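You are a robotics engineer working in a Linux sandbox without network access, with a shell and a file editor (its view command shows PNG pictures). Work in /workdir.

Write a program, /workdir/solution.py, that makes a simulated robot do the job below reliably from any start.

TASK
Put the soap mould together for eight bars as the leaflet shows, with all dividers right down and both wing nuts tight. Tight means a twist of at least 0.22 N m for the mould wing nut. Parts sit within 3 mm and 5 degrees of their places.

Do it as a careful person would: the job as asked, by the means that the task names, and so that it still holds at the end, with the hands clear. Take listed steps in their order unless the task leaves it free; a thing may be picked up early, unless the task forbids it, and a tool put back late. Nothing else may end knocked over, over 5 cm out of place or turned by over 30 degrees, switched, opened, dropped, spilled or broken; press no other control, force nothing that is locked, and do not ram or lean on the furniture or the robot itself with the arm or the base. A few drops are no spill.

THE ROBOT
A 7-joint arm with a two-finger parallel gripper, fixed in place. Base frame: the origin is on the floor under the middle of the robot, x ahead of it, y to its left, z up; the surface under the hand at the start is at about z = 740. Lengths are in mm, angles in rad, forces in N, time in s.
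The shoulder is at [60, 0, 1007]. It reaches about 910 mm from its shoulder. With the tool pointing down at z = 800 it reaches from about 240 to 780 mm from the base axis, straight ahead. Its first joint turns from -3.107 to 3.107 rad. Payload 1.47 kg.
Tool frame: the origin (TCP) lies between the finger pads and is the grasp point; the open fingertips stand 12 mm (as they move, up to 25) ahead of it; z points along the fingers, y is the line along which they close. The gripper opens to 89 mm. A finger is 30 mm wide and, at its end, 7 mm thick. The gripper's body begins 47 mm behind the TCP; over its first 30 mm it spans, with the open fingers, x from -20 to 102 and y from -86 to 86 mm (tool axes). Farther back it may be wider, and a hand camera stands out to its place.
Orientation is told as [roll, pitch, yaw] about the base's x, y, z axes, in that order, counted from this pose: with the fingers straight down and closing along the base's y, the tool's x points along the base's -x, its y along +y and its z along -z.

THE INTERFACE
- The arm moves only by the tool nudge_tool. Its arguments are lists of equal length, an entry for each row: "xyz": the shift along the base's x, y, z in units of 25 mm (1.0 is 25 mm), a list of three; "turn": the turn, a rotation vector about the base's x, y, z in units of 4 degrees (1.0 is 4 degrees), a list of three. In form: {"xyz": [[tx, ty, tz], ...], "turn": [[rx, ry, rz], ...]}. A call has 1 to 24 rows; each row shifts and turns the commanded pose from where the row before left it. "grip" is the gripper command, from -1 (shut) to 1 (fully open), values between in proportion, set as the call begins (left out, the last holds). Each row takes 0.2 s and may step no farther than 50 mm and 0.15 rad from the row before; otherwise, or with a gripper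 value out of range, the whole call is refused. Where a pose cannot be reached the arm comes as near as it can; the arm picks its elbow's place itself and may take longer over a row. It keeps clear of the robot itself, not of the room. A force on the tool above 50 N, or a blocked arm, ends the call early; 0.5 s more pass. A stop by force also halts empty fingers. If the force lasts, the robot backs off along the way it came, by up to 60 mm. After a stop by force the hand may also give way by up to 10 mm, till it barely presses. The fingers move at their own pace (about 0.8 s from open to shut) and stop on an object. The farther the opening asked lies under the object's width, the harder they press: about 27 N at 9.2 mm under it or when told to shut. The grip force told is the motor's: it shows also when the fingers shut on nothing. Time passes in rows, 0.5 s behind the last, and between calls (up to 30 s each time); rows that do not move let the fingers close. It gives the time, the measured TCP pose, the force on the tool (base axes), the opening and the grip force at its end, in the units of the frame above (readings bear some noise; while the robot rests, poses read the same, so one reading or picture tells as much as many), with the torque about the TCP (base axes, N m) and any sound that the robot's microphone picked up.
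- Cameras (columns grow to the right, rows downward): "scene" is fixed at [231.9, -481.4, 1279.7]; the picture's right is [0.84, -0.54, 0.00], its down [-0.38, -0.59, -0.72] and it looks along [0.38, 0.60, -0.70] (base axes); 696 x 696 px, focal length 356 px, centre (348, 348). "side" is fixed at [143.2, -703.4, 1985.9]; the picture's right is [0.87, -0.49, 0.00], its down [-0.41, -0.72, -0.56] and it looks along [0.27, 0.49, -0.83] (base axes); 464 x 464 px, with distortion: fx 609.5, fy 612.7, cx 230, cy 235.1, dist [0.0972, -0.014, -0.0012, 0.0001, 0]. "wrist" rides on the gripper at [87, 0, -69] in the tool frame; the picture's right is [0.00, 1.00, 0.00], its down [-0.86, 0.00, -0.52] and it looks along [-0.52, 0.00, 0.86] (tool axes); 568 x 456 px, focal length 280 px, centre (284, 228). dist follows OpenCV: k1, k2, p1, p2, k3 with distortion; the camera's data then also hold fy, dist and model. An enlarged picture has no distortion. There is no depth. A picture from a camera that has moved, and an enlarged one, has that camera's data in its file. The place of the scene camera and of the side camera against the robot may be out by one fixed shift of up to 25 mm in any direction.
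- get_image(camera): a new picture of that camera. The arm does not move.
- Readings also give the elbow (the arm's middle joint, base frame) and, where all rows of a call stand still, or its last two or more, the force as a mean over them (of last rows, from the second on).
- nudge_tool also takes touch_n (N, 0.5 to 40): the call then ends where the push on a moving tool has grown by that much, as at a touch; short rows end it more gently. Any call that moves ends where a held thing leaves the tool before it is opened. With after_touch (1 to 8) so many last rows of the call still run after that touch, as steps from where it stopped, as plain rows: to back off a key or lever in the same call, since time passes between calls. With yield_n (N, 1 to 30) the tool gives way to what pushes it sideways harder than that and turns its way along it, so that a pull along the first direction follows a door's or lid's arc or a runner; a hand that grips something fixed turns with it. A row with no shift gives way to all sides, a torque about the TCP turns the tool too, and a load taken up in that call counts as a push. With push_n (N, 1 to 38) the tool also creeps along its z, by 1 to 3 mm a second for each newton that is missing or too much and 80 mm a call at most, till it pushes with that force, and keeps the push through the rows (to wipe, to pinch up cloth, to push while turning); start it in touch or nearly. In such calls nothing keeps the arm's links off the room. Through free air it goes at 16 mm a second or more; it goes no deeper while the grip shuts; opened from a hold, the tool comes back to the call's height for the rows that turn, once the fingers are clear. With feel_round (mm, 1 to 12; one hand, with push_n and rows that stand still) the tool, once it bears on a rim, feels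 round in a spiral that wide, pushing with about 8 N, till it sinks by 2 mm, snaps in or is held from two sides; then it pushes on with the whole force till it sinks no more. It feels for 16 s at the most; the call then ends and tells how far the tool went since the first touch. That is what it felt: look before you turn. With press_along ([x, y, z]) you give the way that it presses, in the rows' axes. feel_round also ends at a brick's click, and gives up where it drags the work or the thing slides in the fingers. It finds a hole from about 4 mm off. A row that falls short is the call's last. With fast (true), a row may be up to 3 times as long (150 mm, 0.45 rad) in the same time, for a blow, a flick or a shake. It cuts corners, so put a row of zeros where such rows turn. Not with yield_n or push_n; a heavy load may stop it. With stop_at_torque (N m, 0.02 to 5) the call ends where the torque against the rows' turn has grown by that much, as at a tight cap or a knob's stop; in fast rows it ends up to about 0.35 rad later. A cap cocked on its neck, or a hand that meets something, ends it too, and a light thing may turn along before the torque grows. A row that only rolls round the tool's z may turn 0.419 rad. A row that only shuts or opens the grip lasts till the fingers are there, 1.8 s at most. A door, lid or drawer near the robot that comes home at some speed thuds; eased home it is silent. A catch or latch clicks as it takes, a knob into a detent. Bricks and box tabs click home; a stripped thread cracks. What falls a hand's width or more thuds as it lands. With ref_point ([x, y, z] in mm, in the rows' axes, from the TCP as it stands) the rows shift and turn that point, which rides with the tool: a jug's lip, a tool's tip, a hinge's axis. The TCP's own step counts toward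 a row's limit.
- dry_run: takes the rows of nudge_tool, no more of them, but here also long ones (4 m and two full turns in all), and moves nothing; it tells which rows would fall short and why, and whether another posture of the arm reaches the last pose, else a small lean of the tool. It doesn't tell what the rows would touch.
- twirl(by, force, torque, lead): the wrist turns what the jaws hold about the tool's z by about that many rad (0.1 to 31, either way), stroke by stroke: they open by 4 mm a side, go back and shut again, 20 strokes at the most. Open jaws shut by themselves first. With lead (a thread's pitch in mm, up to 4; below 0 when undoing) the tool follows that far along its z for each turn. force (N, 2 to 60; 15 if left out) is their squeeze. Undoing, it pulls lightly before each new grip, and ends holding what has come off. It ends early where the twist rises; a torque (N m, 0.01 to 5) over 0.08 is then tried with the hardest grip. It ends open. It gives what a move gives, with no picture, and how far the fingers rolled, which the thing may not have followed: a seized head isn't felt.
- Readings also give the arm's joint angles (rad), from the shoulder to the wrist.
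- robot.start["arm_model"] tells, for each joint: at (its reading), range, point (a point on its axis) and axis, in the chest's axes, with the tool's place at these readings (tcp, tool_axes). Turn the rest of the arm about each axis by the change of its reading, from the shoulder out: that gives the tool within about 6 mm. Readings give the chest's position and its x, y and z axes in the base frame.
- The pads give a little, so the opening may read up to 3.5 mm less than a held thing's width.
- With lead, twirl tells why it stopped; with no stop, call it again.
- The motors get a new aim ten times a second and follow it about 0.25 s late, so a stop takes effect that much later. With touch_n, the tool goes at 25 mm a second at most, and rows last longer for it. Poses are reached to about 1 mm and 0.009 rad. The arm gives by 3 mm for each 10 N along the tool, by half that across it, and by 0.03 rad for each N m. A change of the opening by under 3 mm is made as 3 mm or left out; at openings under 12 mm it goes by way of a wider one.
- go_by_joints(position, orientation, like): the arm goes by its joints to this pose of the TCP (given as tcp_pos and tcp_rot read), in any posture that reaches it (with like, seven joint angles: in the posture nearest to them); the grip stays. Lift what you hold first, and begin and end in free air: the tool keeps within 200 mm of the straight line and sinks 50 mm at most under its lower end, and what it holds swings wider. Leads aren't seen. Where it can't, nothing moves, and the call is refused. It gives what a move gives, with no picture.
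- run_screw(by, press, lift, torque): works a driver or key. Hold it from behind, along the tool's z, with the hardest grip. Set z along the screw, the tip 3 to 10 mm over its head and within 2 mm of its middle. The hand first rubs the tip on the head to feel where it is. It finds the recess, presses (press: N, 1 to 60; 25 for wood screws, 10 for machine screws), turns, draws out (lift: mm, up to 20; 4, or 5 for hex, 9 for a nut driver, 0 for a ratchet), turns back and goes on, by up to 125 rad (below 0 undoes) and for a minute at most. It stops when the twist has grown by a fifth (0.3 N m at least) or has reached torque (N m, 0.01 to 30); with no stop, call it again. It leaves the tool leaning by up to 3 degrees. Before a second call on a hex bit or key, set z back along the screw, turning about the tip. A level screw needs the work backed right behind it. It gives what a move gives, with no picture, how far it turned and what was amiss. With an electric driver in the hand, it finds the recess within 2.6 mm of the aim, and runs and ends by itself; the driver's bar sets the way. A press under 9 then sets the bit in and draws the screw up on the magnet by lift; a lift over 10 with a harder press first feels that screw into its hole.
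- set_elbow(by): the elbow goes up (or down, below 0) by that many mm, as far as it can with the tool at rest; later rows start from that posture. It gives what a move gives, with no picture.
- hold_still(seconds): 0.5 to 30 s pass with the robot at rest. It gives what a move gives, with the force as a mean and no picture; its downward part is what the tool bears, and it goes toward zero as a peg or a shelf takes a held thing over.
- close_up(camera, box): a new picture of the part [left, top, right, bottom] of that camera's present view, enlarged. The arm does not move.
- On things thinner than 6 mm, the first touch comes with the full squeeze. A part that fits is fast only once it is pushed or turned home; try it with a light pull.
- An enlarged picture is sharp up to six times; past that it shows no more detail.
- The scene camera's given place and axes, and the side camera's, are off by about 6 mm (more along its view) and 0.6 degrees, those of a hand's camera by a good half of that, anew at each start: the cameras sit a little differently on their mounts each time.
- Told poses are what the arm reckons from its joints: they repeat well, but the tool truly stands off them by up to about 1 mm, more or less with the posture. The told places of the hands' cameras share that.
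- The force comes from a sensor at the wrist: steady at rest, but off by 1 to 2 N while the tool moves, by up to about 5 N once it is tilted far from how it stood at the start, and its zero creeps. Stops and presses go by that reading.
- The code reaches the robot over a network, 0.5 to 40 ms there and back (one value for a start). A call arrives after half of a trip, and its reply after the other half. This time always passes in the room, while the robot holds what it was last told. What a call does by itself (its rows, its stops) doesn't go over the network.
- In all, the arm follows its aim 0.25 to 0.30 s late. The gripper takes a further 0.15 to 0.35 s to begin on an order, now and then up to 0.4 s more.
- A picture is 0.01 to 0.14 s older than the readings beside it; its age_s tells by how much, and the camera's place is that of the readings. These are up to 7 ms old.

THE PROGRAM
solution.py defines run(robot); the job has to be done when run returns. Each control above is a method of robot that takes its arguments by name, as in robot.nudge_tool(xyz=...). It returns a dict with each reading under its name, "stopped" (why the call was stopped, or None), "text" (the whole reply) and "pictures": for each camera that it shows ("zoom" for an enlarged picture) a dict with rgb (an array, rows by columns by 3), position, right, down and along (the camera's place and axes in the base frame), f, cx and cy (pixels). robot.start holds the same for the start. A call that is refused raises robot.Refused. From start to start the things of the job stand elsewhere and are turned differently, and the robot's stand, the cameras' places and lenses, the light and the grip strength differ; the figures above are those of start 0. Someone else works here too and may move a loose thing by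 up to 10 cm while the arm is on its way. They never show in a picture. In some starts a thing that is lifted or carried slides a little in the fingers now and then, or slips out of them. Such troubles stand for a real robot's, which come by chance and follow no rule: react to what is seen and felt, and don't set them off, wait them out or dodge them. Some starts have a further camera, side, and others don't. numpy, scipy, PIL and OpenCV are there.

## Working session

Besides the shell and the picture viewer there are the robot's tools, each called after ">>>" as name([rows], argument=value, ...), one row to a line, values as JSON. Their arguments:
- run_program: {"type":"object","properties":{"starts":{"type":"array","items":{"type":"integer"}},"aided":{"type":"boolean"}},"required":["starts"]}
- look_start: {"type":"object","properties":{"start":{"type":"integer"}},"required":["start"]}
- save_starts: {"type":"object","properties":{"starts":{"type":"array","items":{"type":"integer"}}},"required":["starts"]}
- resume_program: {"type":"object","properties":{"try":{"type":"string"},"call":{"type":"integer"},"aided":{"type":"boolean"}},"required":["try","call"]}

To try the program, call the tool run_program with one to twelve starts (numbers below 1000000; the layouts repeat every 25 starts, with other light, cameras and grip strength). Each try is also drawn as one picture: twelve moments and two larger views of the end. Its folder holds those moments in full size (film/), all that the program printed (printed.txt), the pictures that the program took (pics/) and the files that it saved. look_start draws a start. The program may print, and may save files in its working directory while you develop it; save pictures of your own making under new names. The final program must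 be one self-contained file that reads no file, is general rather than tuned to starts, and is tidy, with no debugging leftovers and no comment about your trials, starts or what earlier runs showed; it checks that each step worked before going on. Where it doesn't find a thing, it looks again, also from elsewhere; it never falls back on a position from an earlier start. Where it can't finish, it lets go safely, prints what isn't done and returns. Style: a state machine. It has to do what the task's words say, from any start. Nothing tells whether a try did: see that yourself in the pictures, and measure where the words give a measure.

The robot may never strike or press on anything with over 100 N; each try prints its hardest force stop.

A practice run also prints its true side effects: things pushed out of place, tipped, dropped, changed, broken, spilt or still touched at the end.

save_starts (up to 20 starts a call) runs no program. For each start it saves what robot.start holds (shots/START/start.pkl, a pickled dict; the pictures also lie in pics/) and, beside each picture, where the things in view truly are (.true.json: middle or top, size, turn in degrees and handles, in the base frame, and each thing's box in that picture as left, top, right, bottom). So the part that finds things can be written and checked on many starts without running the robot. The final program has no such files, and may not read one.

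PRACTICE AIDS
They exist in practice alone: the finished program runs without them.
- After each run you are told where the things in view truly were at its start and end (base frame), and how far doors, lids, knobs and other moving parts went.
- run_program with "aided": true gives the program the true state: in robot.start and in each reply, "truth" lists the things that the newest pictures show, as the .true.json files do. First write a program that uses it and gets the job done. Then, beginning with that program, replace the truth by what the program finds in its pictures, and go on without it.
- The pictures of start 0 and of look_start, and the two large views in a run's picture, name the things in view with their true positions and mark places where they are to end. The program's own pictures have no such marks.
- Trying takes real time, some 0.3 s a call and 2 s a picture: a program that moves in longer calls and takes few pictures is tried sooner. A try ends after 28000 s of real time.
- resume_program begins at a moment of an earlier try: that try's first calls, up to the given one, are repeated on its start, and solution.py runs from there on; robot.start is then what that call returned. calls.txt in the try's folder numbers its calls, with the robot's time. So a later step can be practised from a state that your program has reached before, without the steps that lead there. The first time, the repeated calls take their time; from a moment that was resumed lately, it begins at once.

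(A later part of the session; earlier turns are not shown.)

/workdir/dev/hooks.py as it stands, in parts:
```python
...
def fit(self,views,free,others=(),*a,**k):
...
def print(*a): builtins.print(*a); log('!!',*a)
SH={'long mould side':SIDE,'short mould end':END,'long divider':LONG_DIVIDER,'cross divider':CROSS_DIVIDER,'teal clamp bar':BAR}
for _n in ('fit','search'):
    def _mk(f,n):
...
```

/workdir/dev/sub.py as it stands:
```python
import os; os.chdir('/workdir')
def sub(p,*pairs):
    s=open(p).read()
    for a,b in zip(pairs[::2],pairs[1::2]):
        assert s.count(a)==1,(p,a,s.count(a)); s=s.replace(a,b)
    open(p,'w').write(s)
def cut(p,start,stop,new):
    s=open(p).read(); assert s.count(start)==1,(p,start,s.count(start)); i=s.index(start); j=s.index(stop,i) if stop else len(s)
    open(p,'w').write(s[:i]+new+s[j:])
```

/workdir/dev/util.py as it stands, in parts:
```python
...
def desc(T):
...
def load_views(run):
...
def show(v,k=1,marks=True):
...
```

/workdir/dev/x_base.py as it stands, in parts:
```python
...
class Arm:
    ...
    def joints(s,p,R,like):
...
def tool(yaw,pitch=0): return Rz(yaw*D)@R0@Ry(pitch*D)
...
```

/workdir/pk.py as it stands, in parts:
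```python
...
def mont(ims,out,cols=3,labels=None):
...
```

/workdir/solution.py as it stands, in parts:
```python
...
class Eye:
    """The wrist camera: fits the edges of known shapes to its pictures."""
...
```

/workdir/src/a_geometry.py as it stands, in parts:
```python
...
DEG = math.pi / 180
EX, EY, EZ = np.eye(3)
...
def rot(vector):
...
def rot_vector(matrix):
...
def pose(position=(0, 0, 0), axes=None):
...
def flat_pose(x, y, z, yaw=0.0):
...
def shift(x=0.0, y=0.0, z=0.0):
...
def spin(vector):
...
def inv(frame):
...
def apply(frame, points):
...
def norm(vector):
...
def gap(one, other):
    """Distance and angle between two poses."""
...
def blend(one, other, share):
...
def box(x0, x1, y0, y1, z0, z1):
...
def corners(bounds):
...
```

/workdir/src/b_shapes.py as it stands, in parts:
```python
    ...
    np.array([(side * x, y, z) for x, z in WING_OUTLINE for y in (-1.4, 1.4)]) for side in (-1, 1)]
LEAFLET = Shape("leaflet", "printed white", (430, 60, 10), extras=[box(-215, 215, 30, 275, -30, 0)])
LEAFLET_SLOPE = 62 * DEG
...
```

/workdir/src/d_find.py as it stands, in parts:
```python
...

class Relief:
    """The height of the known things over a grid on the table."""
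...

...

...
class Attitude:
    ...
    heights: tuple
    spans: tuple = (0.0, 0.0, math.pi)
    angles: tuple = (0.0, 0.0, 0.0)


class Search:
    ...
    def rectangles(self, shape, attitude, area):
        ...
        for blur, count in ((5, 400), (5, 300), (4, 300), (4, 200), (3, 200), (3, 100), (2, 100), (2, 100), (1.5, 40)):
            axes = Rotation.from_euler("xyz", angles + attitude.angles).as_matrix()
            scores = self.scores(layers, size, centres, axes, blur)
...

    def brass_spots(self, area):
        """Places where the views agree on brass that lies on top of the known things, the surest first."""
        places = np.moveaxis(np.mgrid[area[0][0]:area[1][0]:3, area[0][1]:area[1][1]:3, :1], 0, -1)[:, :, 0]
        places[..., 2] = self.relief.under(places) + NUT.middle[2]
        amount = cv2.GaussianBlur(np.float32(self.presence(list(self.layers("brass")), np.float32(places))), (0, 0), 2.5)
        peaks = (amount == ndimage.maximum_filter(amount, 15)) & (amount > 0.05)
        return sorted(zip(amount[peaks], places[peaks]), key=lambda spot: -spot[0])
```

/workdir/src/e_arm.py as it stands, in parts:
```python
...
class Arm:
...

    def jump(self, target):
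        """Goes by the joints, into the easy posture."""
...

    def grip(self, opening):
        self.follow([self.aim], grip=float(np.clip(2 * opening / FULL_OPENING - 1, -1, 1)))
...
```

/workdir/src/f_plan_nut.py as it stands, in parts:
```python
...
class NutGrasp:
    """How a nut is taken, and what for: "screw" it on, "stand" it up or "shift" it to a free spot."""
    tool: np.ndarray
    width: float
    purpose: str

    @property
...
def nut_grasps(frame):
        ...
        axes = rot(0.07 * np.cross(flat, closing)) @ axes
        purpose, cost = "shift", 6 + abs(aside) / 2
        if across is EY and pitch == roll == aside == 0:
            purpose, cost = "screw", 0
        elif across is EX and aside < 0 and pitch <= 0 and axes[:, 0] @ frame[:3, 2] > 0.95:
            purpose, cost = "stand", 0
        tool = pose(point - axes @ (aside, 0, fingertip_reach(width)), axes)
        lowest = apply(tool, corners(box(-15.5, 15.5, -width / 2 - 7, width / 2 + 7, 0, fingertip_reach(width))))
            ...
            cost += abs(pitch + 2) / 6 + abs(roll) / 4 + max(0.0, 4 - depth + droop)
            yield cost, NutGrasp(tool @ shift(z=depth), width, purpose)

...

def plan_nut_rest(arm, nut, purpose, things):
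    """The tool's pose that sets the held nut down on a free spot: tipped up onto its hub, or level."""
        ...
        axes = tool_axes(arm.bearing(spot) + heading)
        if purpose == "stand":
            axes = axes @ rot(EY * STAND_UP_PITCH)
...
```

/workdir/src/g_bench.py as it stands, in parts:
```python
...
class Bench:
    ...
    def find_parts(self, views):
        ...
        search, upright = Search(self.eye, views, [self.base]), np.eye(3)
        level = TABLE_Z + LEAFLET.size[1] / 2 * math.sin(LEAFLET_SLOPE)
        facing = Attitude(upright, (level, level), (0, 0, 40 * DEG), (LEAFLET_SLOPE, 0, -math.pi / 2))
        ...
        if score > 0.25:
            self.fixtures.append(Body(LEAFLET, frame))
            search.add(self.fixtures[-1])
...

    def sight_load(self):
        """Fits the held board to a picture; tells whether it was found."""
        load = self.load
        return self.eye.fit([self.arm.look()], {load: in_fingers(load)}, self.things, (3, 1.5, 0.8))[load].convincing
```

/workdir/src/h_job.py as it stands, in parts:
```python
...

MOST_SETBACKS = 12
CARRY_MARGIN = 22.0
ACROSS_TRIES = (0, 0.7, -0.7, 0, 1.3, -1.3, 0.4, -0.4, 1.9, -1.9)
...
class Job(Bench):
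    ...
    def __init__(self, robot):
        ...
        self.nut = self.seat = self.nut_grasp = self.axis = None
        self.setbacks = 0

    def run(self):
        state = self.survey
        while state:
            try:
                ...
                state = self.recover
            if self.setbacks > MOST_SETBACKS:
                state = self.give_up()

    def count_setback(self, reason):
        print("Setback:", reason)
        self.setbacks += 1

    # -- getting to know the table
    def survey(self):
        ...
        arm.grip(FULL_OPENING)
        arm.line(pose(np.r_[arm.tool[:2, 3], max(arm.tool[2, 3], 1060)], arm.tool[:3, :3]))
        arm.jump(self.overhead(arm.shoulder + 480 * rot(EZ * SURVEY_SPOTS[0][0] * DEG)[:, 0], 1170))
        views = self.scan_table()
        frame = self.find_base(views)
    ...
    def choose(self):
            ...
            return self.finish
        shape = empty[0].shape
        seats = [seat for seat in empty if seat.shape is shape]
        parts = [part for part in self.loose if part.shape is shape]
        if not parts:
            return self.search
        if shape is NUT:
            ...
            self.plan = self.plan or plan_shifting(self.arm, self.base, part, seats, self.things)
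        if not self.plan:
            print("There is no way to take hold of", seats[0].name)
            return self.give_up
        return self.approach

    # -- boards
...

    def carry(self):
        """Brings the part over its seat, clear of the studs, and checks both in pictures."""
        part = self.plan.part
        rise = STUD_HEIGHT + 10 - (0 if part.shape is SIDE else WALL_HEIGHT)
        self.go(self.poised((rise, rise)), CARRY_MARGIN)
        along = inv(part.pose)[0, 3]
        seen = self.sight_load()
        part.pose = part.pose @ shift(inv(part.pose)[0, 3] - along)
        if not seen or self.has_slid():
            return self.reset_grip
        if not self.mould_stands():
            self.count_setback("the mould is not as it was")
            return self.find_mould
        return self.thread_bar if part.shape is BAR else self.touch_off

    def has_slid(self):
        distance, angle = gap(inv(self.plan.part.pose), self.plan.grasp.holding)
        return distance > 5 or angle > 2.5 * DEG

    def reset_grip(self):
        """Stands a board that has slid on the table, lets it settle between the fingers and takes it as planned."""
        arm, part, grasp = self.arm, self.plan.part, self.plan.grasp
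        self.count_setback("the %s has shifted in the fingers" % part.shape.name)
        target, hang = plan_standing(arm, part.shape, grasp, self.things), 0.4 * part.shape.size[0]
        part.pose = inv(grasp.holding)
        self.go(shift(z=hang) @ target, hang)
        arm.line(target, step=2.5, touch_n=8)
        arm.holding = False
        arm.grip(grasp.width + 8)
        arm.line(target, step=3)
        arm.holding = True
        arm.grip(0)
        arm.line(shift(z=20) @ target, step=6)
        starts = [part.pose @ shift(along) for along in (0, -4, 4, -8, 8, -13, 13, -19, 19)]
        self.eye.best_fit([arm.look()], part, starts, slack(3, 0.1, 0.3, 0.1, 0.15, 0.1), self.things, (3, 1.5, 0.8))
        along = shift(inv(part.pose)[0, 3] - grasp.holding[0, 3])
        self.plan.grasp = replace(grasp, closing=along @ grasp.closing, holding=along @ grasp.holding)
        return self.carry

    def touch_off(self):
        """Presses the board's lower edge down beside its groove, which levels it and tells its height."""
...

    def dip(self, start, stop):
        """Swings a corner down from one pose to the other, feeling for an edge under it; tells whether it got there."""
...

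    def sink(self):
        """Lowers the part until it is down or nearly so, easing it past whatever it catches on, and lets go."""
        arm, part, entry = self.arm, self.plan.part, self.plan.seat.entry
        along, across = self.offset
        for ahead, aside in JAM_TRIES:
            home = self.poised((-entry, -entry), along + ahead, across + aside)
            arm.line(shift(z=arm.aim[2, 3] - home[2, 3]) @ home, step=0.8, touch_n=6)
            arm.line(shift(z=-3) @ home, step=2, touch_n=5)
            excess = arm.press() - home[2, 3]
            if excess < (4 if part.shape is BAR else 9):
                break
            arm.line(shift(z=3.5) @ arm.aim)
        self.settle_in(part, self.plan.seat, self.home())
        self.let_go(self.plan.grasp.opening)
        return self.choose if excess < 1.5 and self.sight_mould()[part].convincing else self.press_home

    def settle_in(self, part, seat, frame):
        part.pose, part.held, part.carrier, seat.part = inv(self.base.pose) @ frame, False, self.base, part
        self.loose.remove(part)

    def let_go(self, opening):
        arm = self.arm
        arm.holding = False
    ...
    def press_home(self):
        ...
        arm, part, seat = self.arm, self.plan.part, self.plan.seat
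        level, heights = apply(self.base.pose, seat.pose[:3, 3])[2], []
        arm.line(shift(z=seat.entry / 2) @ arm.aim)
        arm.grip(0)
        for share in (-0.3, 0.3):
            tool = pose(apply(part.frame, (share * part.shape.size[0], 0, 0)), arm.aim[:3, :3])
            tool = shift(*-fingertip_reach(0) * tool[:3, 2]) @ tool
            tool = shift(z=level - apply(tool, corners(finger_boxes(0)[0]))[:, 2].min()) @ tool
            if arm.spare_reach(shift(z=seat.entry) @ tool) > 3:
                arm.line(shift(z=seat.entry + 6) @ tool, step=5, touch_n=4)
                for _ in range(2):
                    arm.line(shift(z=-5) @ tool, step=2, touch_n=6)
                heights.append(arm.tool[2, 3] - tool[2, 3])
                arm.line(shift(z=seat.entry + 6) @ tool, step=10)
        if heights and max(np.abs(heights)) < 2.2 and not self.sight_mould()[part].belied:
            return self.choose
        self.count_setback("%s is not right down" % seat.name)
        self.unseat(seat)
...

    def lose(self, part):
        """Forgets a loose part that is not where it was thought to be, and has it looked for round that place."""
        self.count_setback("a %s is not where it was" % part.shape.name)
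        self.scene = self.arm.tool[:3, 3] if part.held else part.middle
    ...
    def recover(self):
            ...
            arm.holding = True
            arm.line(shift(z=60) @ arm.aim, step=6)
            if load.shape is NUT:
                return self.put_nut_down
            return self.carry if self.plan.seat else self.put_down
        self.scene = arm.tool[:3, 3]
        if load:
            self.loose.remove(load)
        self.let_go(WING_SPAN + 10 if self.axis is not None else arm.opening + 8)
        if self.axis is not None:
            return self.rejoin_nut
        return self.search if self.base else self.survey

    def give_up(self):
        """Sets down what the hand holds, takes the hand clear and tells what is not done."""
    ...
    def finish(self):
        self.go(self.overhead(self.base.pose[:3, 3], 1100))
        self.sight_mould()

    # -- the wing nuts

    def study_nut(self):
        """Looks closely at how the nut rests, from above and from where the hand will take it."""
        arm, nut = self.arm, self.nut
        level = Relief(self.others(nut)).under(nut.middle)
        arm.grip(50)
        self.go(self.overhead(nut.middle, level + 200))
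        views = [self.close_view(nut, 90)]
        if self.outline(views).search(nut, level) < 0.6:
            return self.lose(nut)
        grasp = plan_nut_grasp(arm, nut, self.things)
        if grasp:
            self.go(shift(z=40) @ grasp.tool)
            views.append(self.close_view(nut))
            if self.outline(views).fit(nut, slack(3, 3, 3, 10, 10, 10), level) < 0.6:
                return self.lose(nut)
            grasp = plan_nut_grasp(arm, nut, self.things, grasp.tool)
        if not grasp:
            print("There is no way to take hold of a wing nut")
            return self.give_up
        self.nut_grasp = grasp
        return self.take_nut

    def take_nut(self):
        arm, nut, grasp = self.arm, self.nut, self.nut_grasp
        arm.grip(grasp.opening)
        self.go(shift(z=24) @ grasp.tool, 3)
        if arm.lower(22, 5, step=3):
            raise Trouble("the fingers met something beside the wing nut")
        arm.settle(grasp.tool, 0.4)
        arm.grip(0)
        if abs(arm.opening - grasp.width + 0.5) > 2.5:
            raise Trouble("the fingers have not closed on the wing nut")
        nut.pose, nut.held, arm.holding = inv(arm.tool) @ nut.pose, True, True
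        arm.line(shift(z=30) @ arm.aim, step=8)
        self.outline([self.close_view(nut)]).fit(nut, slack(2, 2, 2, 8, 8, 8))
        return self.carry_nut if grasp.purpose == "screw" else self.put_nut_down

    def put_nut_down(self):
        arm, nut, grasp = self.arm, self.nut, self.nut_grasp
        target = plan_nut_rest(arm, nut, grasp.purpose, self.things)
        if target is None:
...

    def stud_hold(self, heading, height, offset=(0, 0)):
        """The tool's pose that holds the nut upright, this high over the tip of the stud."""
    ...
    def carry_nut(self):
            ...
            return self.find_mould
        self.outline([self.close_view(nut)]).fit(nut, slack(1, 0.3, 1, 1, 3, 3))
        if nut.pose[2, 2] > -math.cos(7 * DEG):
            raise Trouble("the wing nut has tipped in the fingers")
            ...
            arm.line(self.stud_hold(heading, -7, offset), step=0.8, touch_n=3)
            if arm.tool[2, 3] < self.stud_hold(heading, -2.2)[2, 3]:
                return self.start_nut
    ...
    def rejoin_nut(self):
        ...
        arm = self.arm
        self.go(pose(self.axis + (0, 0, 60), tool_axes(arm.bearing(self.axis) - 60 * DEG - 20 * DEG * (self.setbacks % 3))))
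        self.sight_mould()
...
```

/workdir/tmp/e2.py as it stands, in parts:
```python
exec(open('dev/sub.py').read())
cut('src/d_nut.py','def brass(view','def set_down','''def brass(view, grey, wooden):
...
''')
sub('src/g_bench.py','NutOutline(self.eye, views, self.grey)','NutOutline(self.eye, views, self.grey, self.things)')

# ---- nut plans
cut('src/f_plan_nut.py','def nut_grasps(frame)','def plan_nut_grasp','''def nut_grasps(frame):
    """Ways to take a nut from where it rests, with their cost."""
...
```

View /workdir/tmp/a.png

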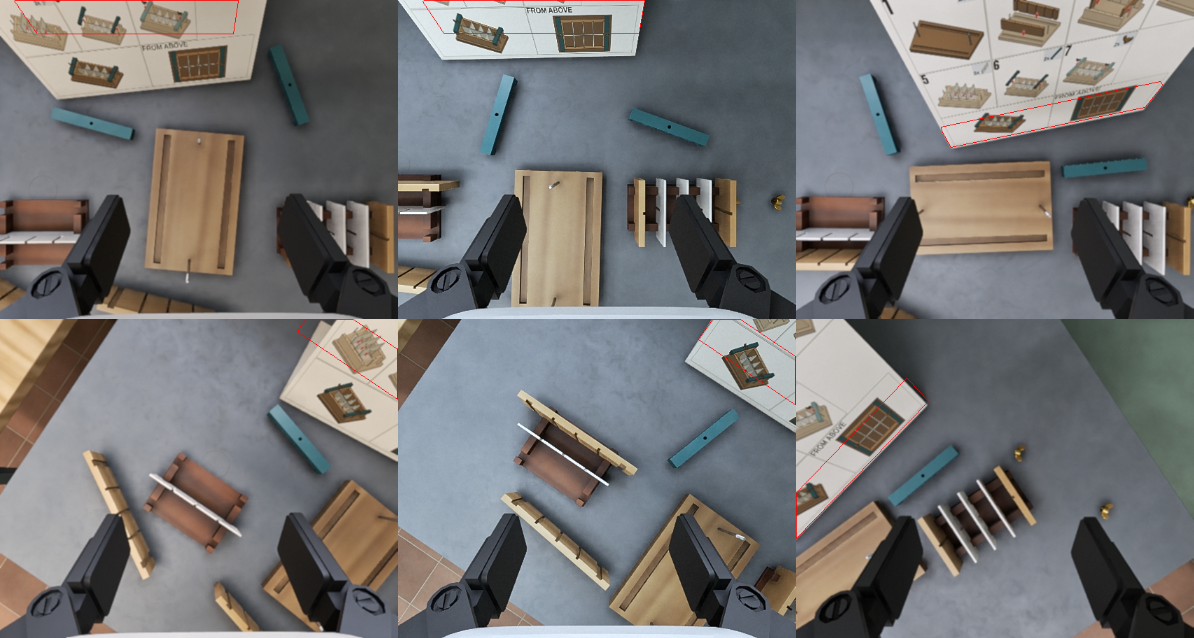

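```bash
cd /workdir && cat > tmp/e3.py <<'E'
exec(open('dev/sub.py').read())
sub('src/b_shapes.py','LEAFLET = Shape("leaflet", "printed white", (430, 60, 10), extras=[box(-215, 215, 30, 275, -30, 0)])',
 'LEAFLET = Shape("leaflet", "printed white", (430, 10, 10), extras=[box(-215, 215, 0, 305, -30, 0)])')
sub('src/d_find.py','''    spans: tuple = (0.0, 0.0, math.pi)
    angles: tuple = (0.0, 0.0, 0.0)
''','''    spans: tuple = (0.0, 0.0, math.pi)
''','angles + attitude.angles','angles',
'''        places = np.moveaxis(np.mgrid[area[0][0]:area[1][0]:3, area[0][1]:area[1][1]:3, :1], 0, -1)[:, :, 0]
        places[..., 2] = self.relief.under(places) + NUT.middle[2]
        amount = cv2.GaussianBlur(np.float32(self.presence(list(self.layers("brass")), np.float32(places))), (0, 0), 2.5)
''','''        places = table_grid(area)
        places[..., 2] = self.relief.under(places) + NUT.middle[2]
        amount = cv2.GaussianBlur(np.float32(self.presence(self.layers("brass"), places)), (0, 0), 2.5)
''',
'''    def brass_spots(self, area):''','''    def leaflet(self, area):
        """The pose of the leaflet, from the straight edge along which it stands on the table; None if none is seen."""
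        places = table_grid(area)
        paper = ndimage.binary_opening(self.presence(self.layers(LEAFLET.colour), places) > 0.45, np.ones((20, 20)))
        if not paper.any():
            return None
        fronts = {}
        for yaw in np.arange(-40, 41, 2) * DEG:
            depths = places[paper] @ rot(EZ * yaw)[:, 0]
            fronts[yaw] = places[paper][depths < depths.min() + 14]
        yaw = max(fronts, key=lambda angle: len(fronts[angle]))
        return flat_pose(*fronts[yaw].mean(axis=0), yaw - math.pi / 2) @ shift(y=-8) @ spin(EX * LEAFLET_SLOPE)

    def brass_spots(self, area):''',
'''class Relief:''','''def table_grid(area):
    """A table of points, 3 mm apart, over an area of the table."""
    (x0, y0), (x1, y1) = area
    return np.float32(np.moveaxis(np.mgrid[x0:x1:3, y0:y1:3, TABLE_Z:TABLE_Z + 1], 0, -1)[:, :, 0])


class Relief:''')
cut('src/g_bench.py','''        level = TABLE_Z + LEAFLET.size[1]''','''            self.fixtures.append(Body(LEAFLET''','''        frame = search.leaflet(((680, -500), (1100, 500)))
        if frame is not None:
''')

# ---- nut plans
sub('src/f_plan_nut.py','''    """How a nut is taken, and what for: "screw" it on, "stand" it up or "shift" it to a free spot."""
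    tool: np.ndarray
    width: float
    purpose: str
''','''    """How a nut is taken, and whether it can be screwed on that way or has to be set down again."""
    tool: np.ndarray
    width: float
    for_screwing: bool
''',
'''        purpose, cost = "shift", 6 + abs(aside) / 2
        if across is EY and pitch == roll == aside == 0:
            purpose, cost = "screw", 0
        elif across is EX and aside < 0 and pitch <= 0 and axes[:, 0] @ frame[:3, 2] > 0.95:
            purpose, cost = "stand", 0
''','''        for_screwing = across is EY and pitch == roll == aside == 0
        for_tipping = across is EX and aside < 0 and pitch <= 0 and axes[:, 0] @ frame[:3, 2] > 0.7
        cost = 0 if for_screwing or for_tipping else 8 + abs(aside) / 2
''','width, purpose)','width, for_screwing)',
'def plan_nut_rest(arm, nut, purpose, things):','def plan_nut_rest(arm, nut, things):',
'''        if purpose == "stand":''','''        if tool_axes(0, STAND_UP_PITCH)[2] @ nut.pose[:3, 2] > math.cos(36 * DEG) > here[2, 2]:''')

# ---- the job
J='src/h_job.py'
sub(J,'MOST_SETBACKS = 12\n','PATIENCE, SETBACK_EFFORT = 150, 5\nRELEASE_HEIGHT = 14.0\n',
'''        self.setbacks = 0

    def run(self):
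        state = self.survey
''','''        self.effort = 0

    def run(self):
        """Steps through the states; gives up where much effort has brought no further part into the mould."""
        state, most_placed = self.survey, 0
''','''            if self.setbacks > MOST_SETBACKS:
                state = self.give_up()
''','''            self.effort += 1
            if len(self.placed) > most_placed:
                self.effort, most_placed = 0, len(self.placed)
            if state and self.effort > PATIENCE:
                state = self.give_up()
''','        self.setbacks += 1\n','        self.effort += SETBACK_EFFORT\n',
'''        arm.line(pose(np.r_[arm.tool[:2, 3], max(arm.tool[2, 3], 1060)], arm.tool[:3, :3]))
        arm.jump(self.overhead(arm.shoulder + 480 * rot(EZ * SURVEY_SPOTS[0][0] * DEG)[:, 0], 1170))
''','''        arm.unwind(SURVEY_SPOTS[0][0] * DEG)
''',
'''        shape = empty[0].shape
''','''        shape = empty[0].shape
        in_the_way = [seat for seat in self.seats[self.seats.index(empty[0]):] if seat.part and seat.shape is not shape]
        if in_the_way:
            return self.undo(in_the_way[-1], empty)
''',
'''        if not self.plan:
            print("There is no way to take hold of", seats[0].name)
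            return self.give_up
        return self.approach
''','''        return self.approach if self.plan else self.lose(parts[0], "cannot be taken as it seems to lie")

    def undo(self, seat, empty):
        """Takes a part out again, because one that has to go in before it has come out of its seat."""
        if seat.shape is NUT:
            return self.give_up
        part = self.unseat(seat)
        self.plan = plan_shifting(self.arm, self.base, part, [seat], self.things)
        return self.approach if self.plan else self.give_up
''')
sub(J,'self.undo(in_the_way[-1], empty)','self.undo(in_the_way[-1])','def undo(self, seat, empty)','def undo(self, seat)')
cut(J,'    def carry(self):','    def dip(self','''    def carry(self):
        """Brings the part over its seat, clear of the studs, and checks both in pictures."""
        part = self.plan.part
        rise = STUD_HEIGHT + 10 - (0 if part.shape is SIDE else WALL_HEIGHT)
        self.go(self.poised((rise, rise)), CARRY_MARGIN)
        if part.shape.colour != "wood":
            along = inv(part.pose)[0, 3]
            belied = self.sight_load().belied
            part.pose = part.pose @ shift(inv(part.pose)[0, 3] - along)
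            if belied or self.has_slid():
                return self.reset_grip
        if not self.mould_stands():
            self.count_setback("the mould is not as it was")
            return self.find_mould
        return self.thread_bar if part.shape is BAR else self.touch_off

    def has_slid(self):
        distance, angle = gap(inv(self.plan.part.pose), self.plan.grasp.holding)
        return distance > 8 or angle > 4 * DEG

    def reset_grip(self):
        """Stands a part that may have slid on the table to take it anew; a divider stays between the fingers for that."""
        arm, part, grasp = self.arm, self.plan.part, self.plan.grasp
        self.count_setback("the %s has to be gripped anew" % part.shape.name)
        target, hang = plan_standing(arm, part.shape, grasp, self.things), 0.4 * part.shape.size[0]
        part.pose = inv(grasp.holding)
        self.go(shift(z=hang) @ target, hang)
        arm.line(shift(z=-3) @ target, step=2.5, touch_n=8)
        if part.shape not in DIVIDERS:
            part.pose, part.held = target @ part.pose, False
            self.let_go(grasp.opening)
            return self.inspect
        arm.holding = False
        arm.grip(grasp.width + 8)
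        arm.line(target, step=3, touch_n=6)
        arm.holding = True
        arm.grip(0)
        arm.line(shift(z=20) @ target, step=6)
        starts = [part.pose @ shift(along) for along in (0, -4, 4, -8, 8, -13, 13, -19, 19)]
        if self.eye.best_fit([arm.look()], part, starts, slack(3, 0.1, 0.3, 0.1, 0.15, 0.1), self.things,
                             (3, 1.5, 0.8)).share > 0.8:
            along = shift(inv(part.pose)[0, 3] - grasp.holding[0, 3])
            self.plan.grasp = replace(grasp, closing=along @ grasp.closing, holding=along @ grasp.holding)
        part.pose = inv(self.plan.grasp.holding)
        return self.carry

    def touch_off(self):
        """Presses the board's lower edge down beside its groove, which levels it and tells its height."""
        arm, part, seat = self.arm, self.plan.part, self.plan.seat
        aside = (math.copysign(0.4 * part.shape.size[1] + 4, inv(seat.pose)[1, 3]),) * 2
        for _ in range(3):
            if not arm.line(self.poised((20, 20), 0, aside), self.poised((14, 14), 0, aside), step=4, touch_n=3):
                break
            arm.line(self.poised((5, 5), 0, aside), step=2.5, touch_n=3)
            arm.line(self.poised((-4, -4), 0, aside), step=1, touch_n=6)
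            excess = arm.press() - self.poised((0, 0))[2, 3]
            level = pose(arm.tool[:3, 3], self.home()[:3, :3])
            tilt = rot_vector((inv(level) @ arm.tool @ part.pose)[:3, :3]) * EY
            part.pose = inv(arm.tool) @ shift(z=-excess) @ level @ spin(-tilt) @ inv(level) @ arm.tool @ part.pose
            if self.has_slid():
                break
            arm.line(self.poised((3.5, 3.5), 0, aside), step=3)
            if abs(excess) < 2.5:
                arm.line(self.poised((3.5, 3.5)), step=3)
                self.sight_mould()
                return self.enter
        arm.line(shift(z=30) @ arm.aim, step=6)
        return self.reset_grip

''')
cut(J,'    def sink(self):','    def settle_in','''    def sink(self):
        """Lowers the part, easing it past whatever it catches on, and lets go.

        A board between the loose sides is let go a little above its place: held fast, it would lever them over.
        """
        arm, part, seat = self.arm, self.plan.part, self.plan.seat
        along, across = self.offset
        height = (0 if part.shape in (SIDE, BAR) else RELEASE_HEIGHT) - seat.entry
        for ahead, aside in JAM_TRIES:
            goal = self.poised((height, height), along + ahead, across + aside)
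            arm.line(shift(z=arm.aim[2, 3] - goal[2, 3]) @ goal, step=0.8, touch_n=6)
            if not arm.line(shift(z=-3) @ goal, step=2, touch_n=5):
                arm.press()
            excess = arm.tool[2, 3] - goal[2, 3]
            if excess < 4:
                break
            arm.line(shift(z=3.5) @ arm.aim)
        self.settle_in(part, seat, self.home())
        self.let_go(self.plan.grasp.opening)
        return self.choose if part.shape is BAR and abs(excess) < 1.5 else self.press_home

''')
sub(J,'''    def lose(self, part):''','''    def lose(self, part, why="is not where it was"):''',
'''self.count_setback("a %s is not where it was" % part.shape.name)''','''self.count_setback("a %s %s" % (part.shape.name, why))''',
'''            arm.line(shift(z=60) @ arm.aim, step=6)
            if load.shape is NUT:
                return self.put_nut_down
            return self.carry if self.plan.seat else self.put_down
''','''            arm.line(shift(z=60) @ arm.aim, step=6)
            self.ease_wrist()
            if load.shape is NUT:
                return self.put_nut_down
            return self.reset_grip if self.plan.seat else self.put_down
''',
'''else arm.opening + 8)
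''','''else arm.opening + 8)
        self.ease_wrist()
''',
'''    def give_up(self):''','''    def ease_wrist(self):
        arm = self.arm
        if abs(arm.joints[4]) > 2 or arm.joints[5] < 0 or abs(arm.joints[6]) > 3:
            arm.unwind(arm.bearing(arm.tool[:3, 3]))

    def give_up(self):''','(self.setbacks % 3)','(self.effort % 3)')
cut(J,'    def study_nut(self):','    def stud_hold','''    def study_nut(self):
        """Looks closely at how the nut rests, from above and from where the hand will take it."""
        arm, nut = self.arm, self.nut
        expected, level = nut.middle, Relief(self.others(nut)).under(nut.middle)
        arm.grip(50)
        self.go(self.overhead(expected, level + 200))
        views = [self.close_view(nut, 90)]
        share = self.outline(views).search(nut, level)
        if share > 0.3 and norm((nut.middle - expected)[:2]) > 20:
            return self.study_nut
        if share < 0.6:
            return self.lose(nut)
        grasp = plan_nut_grasp(arm, nut, self.things)
        if grasp:
            self.go(shift(z=40) @ grasp.tool)
            views.append(self.close_view(nut))
            outline = self.outline(views)
            if outline.fit(nut, slack(3, 3, 3, 10, 10, 10), level) < 0.88 and outline.search(nut, level) < 0.7:
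                return self.lose(nut)
            grasp = plan_nut_grasp(arm, nut, self.things, grasp.tool)
        self.nut_grasp = grasp
        return self.take_nut if grasp else self.lose(nut, "cannot be taken as it seems to lie")

    def take_nut(self):
        """Takes the nut with the fingertips right down on what it lies on."""
        arm, nut, grasp = self.arm, self.nut, self.nut_grasp
        arm.grip(grasp.opening)
        self.go(shift(z=24) @ grasp.tool, 3)
        if arm.lower(21, 5, step=3):
            raise Trouble("the fingers met something beside the wing nut")
        arm.settle(shift(z=2) @ grasp.tool, 0.4)
        if arm.lower(4.5, 3, step=0.5):
            arm.line(shift(z=1.2) @ arm.aim)
        arm.grip(0)
        if abs(arm.opening - grasp.width + 0.5) > 2.5:
            raise Trouble("the fingers have not closed on the wing nut")
        nut.pose, nut.held, arm.holding = inv(arm.tool) @ nut.pose, True, True
        if not arm.line(shift(z=30) @ arm.aim, step=6, touch_n=15):
            raise Trouble("the wing nut is stuck")
        self.sight_nut(slack(2, 2, 2, 8, 8, 8))
        return self.carry_nut if grasp.for_screwing else self.put_nut_down

    def put_nut_down(self):
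        arm, nut = self.arm, self.nut
        target = plan_nut_rest(arm, nut, self.things)
        if target is None:
            print("There is no room to set the wing nut down")
            return self.give_up
        self.go(shift(z=14) @ target)
        self.sight_nut(slack(2, 2, 2, 8, 8, 8))
        if not arm.lower(apply(arm.aim @ nut.pose, np.concatenate(NUT_PIECES))[:, 2].min() - TABLE_Z - 4, 4, step=3):
            arm.lower(7, 3, step=0.6)
        nut.pose, nut.held, arm.holding = arm.tool @ nut.pose, False, False
        arm.grip(arm.opening + 14)
        arm.line(shift(z=50) @ arm.aim, step=10)
        return self.study_nut

    def sight_nut(self, freedom):
        """Fits the held nut to a picture; a poor fit leaves its pose as it was."""
        nut, before = self.nut, self.nut.pose
        if self.outline([self.close_view(nut)]).fit(nut, freedom) < 0.8:
            nut.pose = before

''')
sub(J,'''        self.outline([self.close_view(nut)]).fit(nut, slack(1, 0.3, 1, 1, 3, 3))
''','''        self.sight_nut(slack(1, 0.3, 1, 1, 3, 3))
''','stud_hold(heading, -2.2)','stud_hold(heading, -3.3)')
cut('src/g_bench.py','    def sight_load(self):',None,'''    def sight_load(self):
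        """Fits the held board to a picture and gives the match; a poor fit leaves its pose as it was."""
        load, before = self.load, self.load.pose
        match = self.eye.fit([self.arm.look()], {load: in_fingers(load)}, self.things, (3, 1.5, 0.8))[load]
        if not match.convincing:
            load.pose = before
        return match


''')
cut('src/e_arm.py','    def jump(self','    def grip(','''    def unwind(self, bearing):
        """Rises and goes by the joints into the easy posture at this bearing."""
        self.read(self.robot.nudge_tool(**self.rows(self.aim, self.between(
            self.aim, shift(z=max(0.0, 1060 - self.aim[2, 3])) @ self.aim))))
        target = self.from_polar(np.array([bearing, 420, 1080, 0, 0, 0, 0]))
        orientation = Rotation.from_matrix(target[:3, :3] @ DOWN).as_euler("xyz")
        self.aim = self.tool.copy()
        self.read(self.robot.go_by_joints(position=target[:3, 3].tolist(), orientation=orientation.tolist(),
                                          like=self.easy_posture(target).tolist()))
        self.aim = self.tool.copy() if self.stopped else target

''')
E
python3 tmp/e3.py && cat > dev/t20.py <<'E'
exec(open('/workdir/dev/util.py').read())
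ims=[]
for s in range(12):
    V=load_views('runs/021_start%d'%s if s!=4 else 'runs/018_start4')[:7]; eye=Eye.__new__(Eye); eye.mount=V[0].mount
    fr=Search(eye,V,[]).leaflet(((680, -500), (1100, 500)))
    print(s,None if fr is None else (desc(fr),apply(fr,(0,150,0)).round()))
    v=V[3]; im=show(v,1,False)
    if fr is not None: m=outline_mask(eye,v,fr,LEAFLET.hull); im[m&~ndimage.binary_erosion(m,iterations=2)]=(255,0,0)
    ims.append(cv2.resize(im[:260],None,fx=.55,fy=.55))
mont(ims,'tmp/a.png',4,['']*12)
E
python3 dev/t20.py
```

```text
0 ('[861.00 55.33 740.00 | 62.00 0.00 -90.00]', array([931.,  55., 872.]))
1 ('[850.05 124.54 740.00 | 62.00 0.00 -90.00]', array([920., 125., 872.]))
2 ('[756.83 -118.73 740.00 | 62.00 0.00 -78.00]', array([ 826., -104.,  872.]))
3 ('[913.17 155.27 740.00 | 62.00 0.00 -90.00]', array([984., 155., 872.]))
4 ('[789.53 53.18 740.00 | 62.00 0.00 -92.00]', array([860.,  51., 872.]))
5 ('[843.14 154.68 740.00 | 62.00 0.00 -86.00]', array([913., 160., 872.]))
6 ('[797.91 134.37 740.00 | 62.00 0.00 -100.00]', array([867., 122., 872.]))
7 ('[778.21 39.53 740.00 | 62.00 0.00 -84.00]', array([848.,  47., 872.]))
8 ('[853.32 272.45 740.00 | 62.00 0.00 -92.00]', array([924., 270., 872.]))
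9 ('[774.94 107.36 740.00 | 62.00 0.00 -74.00]', array([843., 127., 872.]))
10 ('[858.00 79.89 740.00 | 62.00 0.00 -90.00]', array([928.,  80., 872.]))
11 ('[860.74 78.93 740.00 | 62.00 0.00 -78.00]', array([930.,  94., 872.]))
```

View /workdir/tmp/a.png

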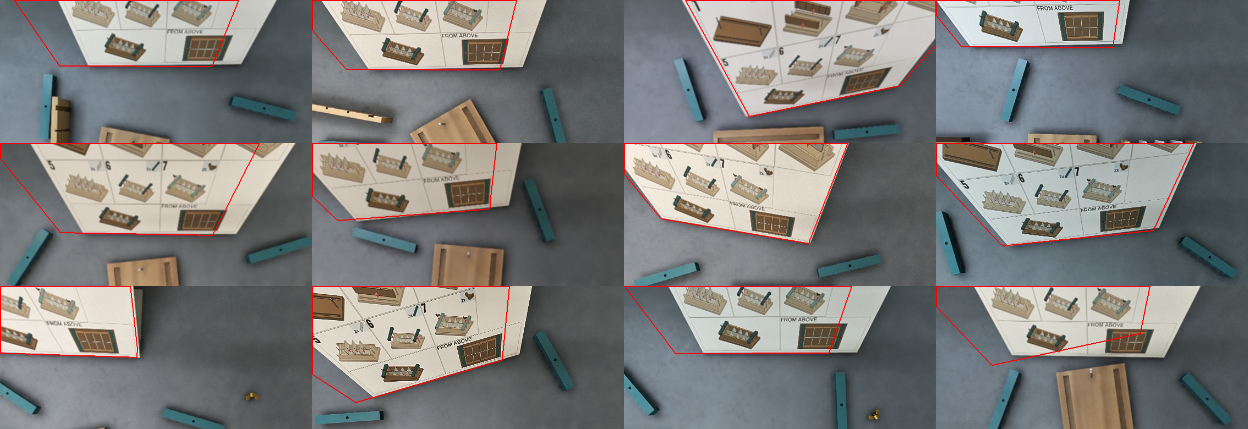

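```bash
cd /workdir && cat > tmp/e4.py <<'E'
exec(open('dev/sub.py').read())
cut('src/d_find.py','''        paper = ndimage.binary_opening''','''        fronts = {}''','''        white = np.uint8(self.presence(self.layers(LEAFLET.colour), places) > 0.45)
        patches = cv2.findContours(white, cv2.RETR_EXTERNAL, cv2.CHAIN_APPROX_SIMPLE)[0]
        if max(map(cv2.contourArea, patches), default=0) < 1000:
            return None
        paper = cv2.fillConvexPoly(0 * white, cv2.convexHull(max(patches, key=cv2.contourArea)), 1) > 0
''')
E
python3 tmp/e4.py && python3 dev/t20.py >/dev/null
```

```text
(no output)
```

View /workdir/tmp/a.png

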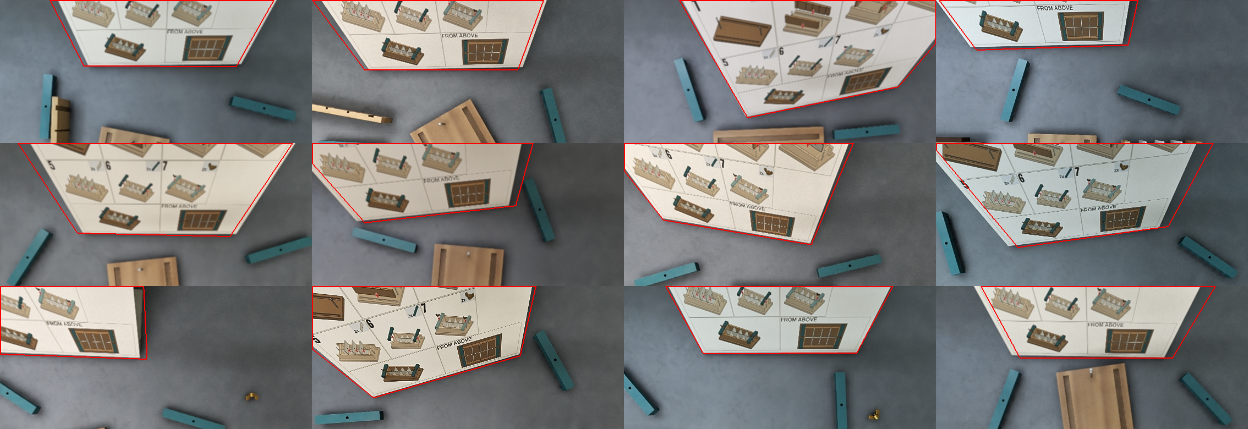

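```bash
cd /workdir && cat > tmp/e5.py <<'E'
exec(open('dev/sub.py').read())
J='src/h_job.py'
sub(J,'RELEASE_HEIGHT = 14.0','RELEASE_HEIGHT = 16.0','return self.choose if part.shape is BAR and abs(excess) < 1.5','return self.choose if part.shape in (SIDE, BAR) and abs(excess) < 1.5',
'''        self.go(self.overhead(self.base.pose[:3, 3], 1100))
        self.sight_mould()
''','''        """Takes the hand clear and has a last look."""
        self.go(self.overhead(self.base.pose[:3, 3], 1100))
        print("The mould is together." if self.mould_stands() else "The mould does not look as the leaflet shows it.")
''')
cut(J,'''        level, heights = apply(self.base.pose, seat.pose''','''        if heights and max''','''        level, heights = apply(self.base.pose, seat.pose[:3, 3])[2], []
        arm.line(shift(z=seat.entry / 2) @ arm.aim)
        arm.grip(0)
        upright = pose(axes=tool_axes(arm.bearing(arm.aim[:3, 3]) + arm.heading(arm.aim)))
        leans = [blend(upright, arm.aim, share)[:3, :3] for share in np.linspace(0, 1.2, 7)]
        for share in (-0.3, 0.3):
            spot = apply(part.frame, (share * part.shape.size[0], 0, 0))
            tools = [pose(spot - fingertip_reach(0) * axes[:, 2], axes) for axes in leans]
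            tools = [shift(z=level - apply(tool, corners(finger_boxes(0)[0]))[:, 2].min()) @ tool for tool in tools]
            for tool in [tool for tool in tools if strain(arm, tool, seat.entry + 6) < math.inf][:1]:
                arm.line(shift(z=seat.entry + 6) @ tool, step=8, touch_n=4)
                for step in (3, 1.5):
                    arm.line(shift(z=-5) @ tool, step=step, touch_n=6)
                heights.append(arm.tool[2, 3] - tool[2, 3])
                arm.line(shift(z=seat.entry + 6) @ tool, step=10)
''')
sub('dev/hooks.py',"for _n in ('fit','search'):","for _n in ('fit','search',):")
E
python3 tmp/e5.py && cat > dev/t21.py <<'E'
exec(open('/workdir/dev/util.py').read())
class R: start=pickle.load(open('shots/0/start.pkl','rb'))
arm=Arm(R)
things=[TABLE,Body(BASE,flat_pose(500,0,761,0))]
for k,att in enumerate(NUT_ATTITUDES):
  for yaw in (0,100,200):
    nut=Body(NUT,set_down(flat_pose(480,-330,0,yaw*DEG)@att,740)); t=time.time()
    g=plan_nut_grasp(arm,nut,things); t1=time.time()
    arm.aim=g.tool; nut.pose=inv(g.tool)@nut.pose
    T=plan_nut_rest(arm,nut,things)
    low=apply(T,np.concatenate([corners(b) for b in np.r_[finger_boxes(g.width),HAND_BOXES]]))[:,2].min()-740
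    print(k,yaw,g.for_screwing,'%.1f'%g.width,arm.polar(g.tool)[3:]/DEG,'|',arm.polar(T)[[1,3,5]]/[1,DEG,DEG],'tilt %.0f low %.1f'%(math.acos((T@nut.pose)[2,2])/DEG,low),np.array(arm.wrist(T)),arm.easy_posture(T)[4:],'%.1f %.1f'%(t1-t,time.time()-t1))
E
python3 dev/t21.py
```

```text
Traceback (most recent call last):
  File "/workdir/dev/t21.py", line 12, in <module>
    print(k,yaw,g.for_screwing,'%.1f'%g.width,arm.polar(g.tool)[3:]/DEG,'|',arm.polar(T)[[1,3,5]]/[1,DEG,DEG],'tilt %.0f low %.1f'%(math.acos((T@nut.pose)[2,2])/DEG,low),np.array(arm.wrist(T)),arm.easy_posture(T)[4:],'%.1f %.1f'%(t1-t,time.time()-t1))
                                                                                                                                    ~~~~~~~~~^^^^^^^^^^^^^^^^^^^
ValueError: math domain error
```

```bash
cd /workdir && sed -i 's/math.acos((T@nut.pose)\[2,2\])/math.acos(min(1,(T@nut.pose)[2,2]))/' dev/t21.py && python3 dev/t21.py
```

```text
0 0 True 15.6 [38.14  0.    0.    0.  ] | [540.  30.   0.] tilt 0 low 0.0 [0.62 0.52] [ 0.    0.66 -0.52] 0.1 0.3
0 100 True 15.6 [-41.86   0.     0.    -0.  ] | [540. -45.   0.] tilt 0 low 0.0 [ 0.62 -0.79] [0.   0.66 0.79] 0.1 0.3
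0 200 True 15.6 [58.14  0.    0.    0.  ] | [540.  60.   0.] tilt 0 low 0.0 [0.62 1.05] [ 0.    0.66 -1.05] 0.0 0.3
1 0 False 34.0 [-50.12   0.    -3.     0.  ] | [ 541.83 -105.71   63.  ] tilt 27 low 4.8 [ 1.27 -2.58] [-0.81  1.64  2.49] 0.0 0.2
1 100 False 34.0 [46.5 -0.  -3.   0. ] | [541.83 105.71  63.  ] tilt 27 low 4.8 [1.27 2.58] [ 0.81  1.65 -2.49] 0.0 0.2
1 200 False 34.0 [146.91  -0.    -3.    -0.  ] | [541.83 105.71  63.  ] tilt 27 low 4.8 [1.27 2.58] [ 0.81  1.65 -2.49] 0.0 0.2
2 0 False 32.2 [-51.19   1.23  -0.    -0.  ] | [ 541.75 -105.59   63.  ] tilt 30 low 4.5 [ 1.27 -2.58] [-0.81  1.64  2.49] 0.0 0.2
2 100 False 32.2 [45.57  1.23 -0.   -0.  ] | [541.32 105.6   63.  ] tilt 30 low 4.5 [1.27 2.58] [ 0.81  1.64 -2.5 ] 0.0 0.2
2 200 False 32.2 [145.88   1.23  -0.    -0.  ] | [541.32 105.6   63.  ] tilt 30 low 4.5 [1.27 2.58] [ 0.81  1.64 -2.5 ] 0.0 0.2
3 0 False 32.2 [-49.2   -1.23   0.    -0.  ] | [ 541.32 -105.6    63.  ] tilt 30 low 4.5 [ 1.27 -2.58] [-0.81  1.64  2.5 ] 0.0 0.2
3 100 False 32.2 [47.57 -1.23  0.   -0.  ] | [541.75 105.59  63.  ] tilt 30 low 4.5 [1.27 2.58] [ 0.81  1.64 -2.49] 0.0 0.2
3 200 False 32.2 [148.04  -1.23   0.     0.  ] | [541.75 105.59  63.  ] tilt 30 low 4.5 [1.27 2.58] [ 0.81  1.64 -2.49] 0.0 0.2
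4 0 False 34.0 [-50.39   0.     0.     0.  ] | [543.71 -59.33  35.  ] tilt 90 low -0.6 [ 0.65 -2.34] [-1.11  0.63  2.12] 0.0 0.2
4 100 False 34.0 [46.75  0.    0.    0.  ] | [543.71  59.33  35.  ] tilt 90 low -0.6 [0.65 2.34] [ 1.11  0.63 -2.12] 0.0 0.2
4 200 False 34.0 [147.1   0.    0.   -0. ] | [538.15 104.25  35.  ] tilt 90 low -0.6 [1.15 2.45] [ 0.6   1.14 -2.39] 0.0 0.3
```

```bash
cd /workdir && ./mk dev/x0.py
```

```text
(no output)
```

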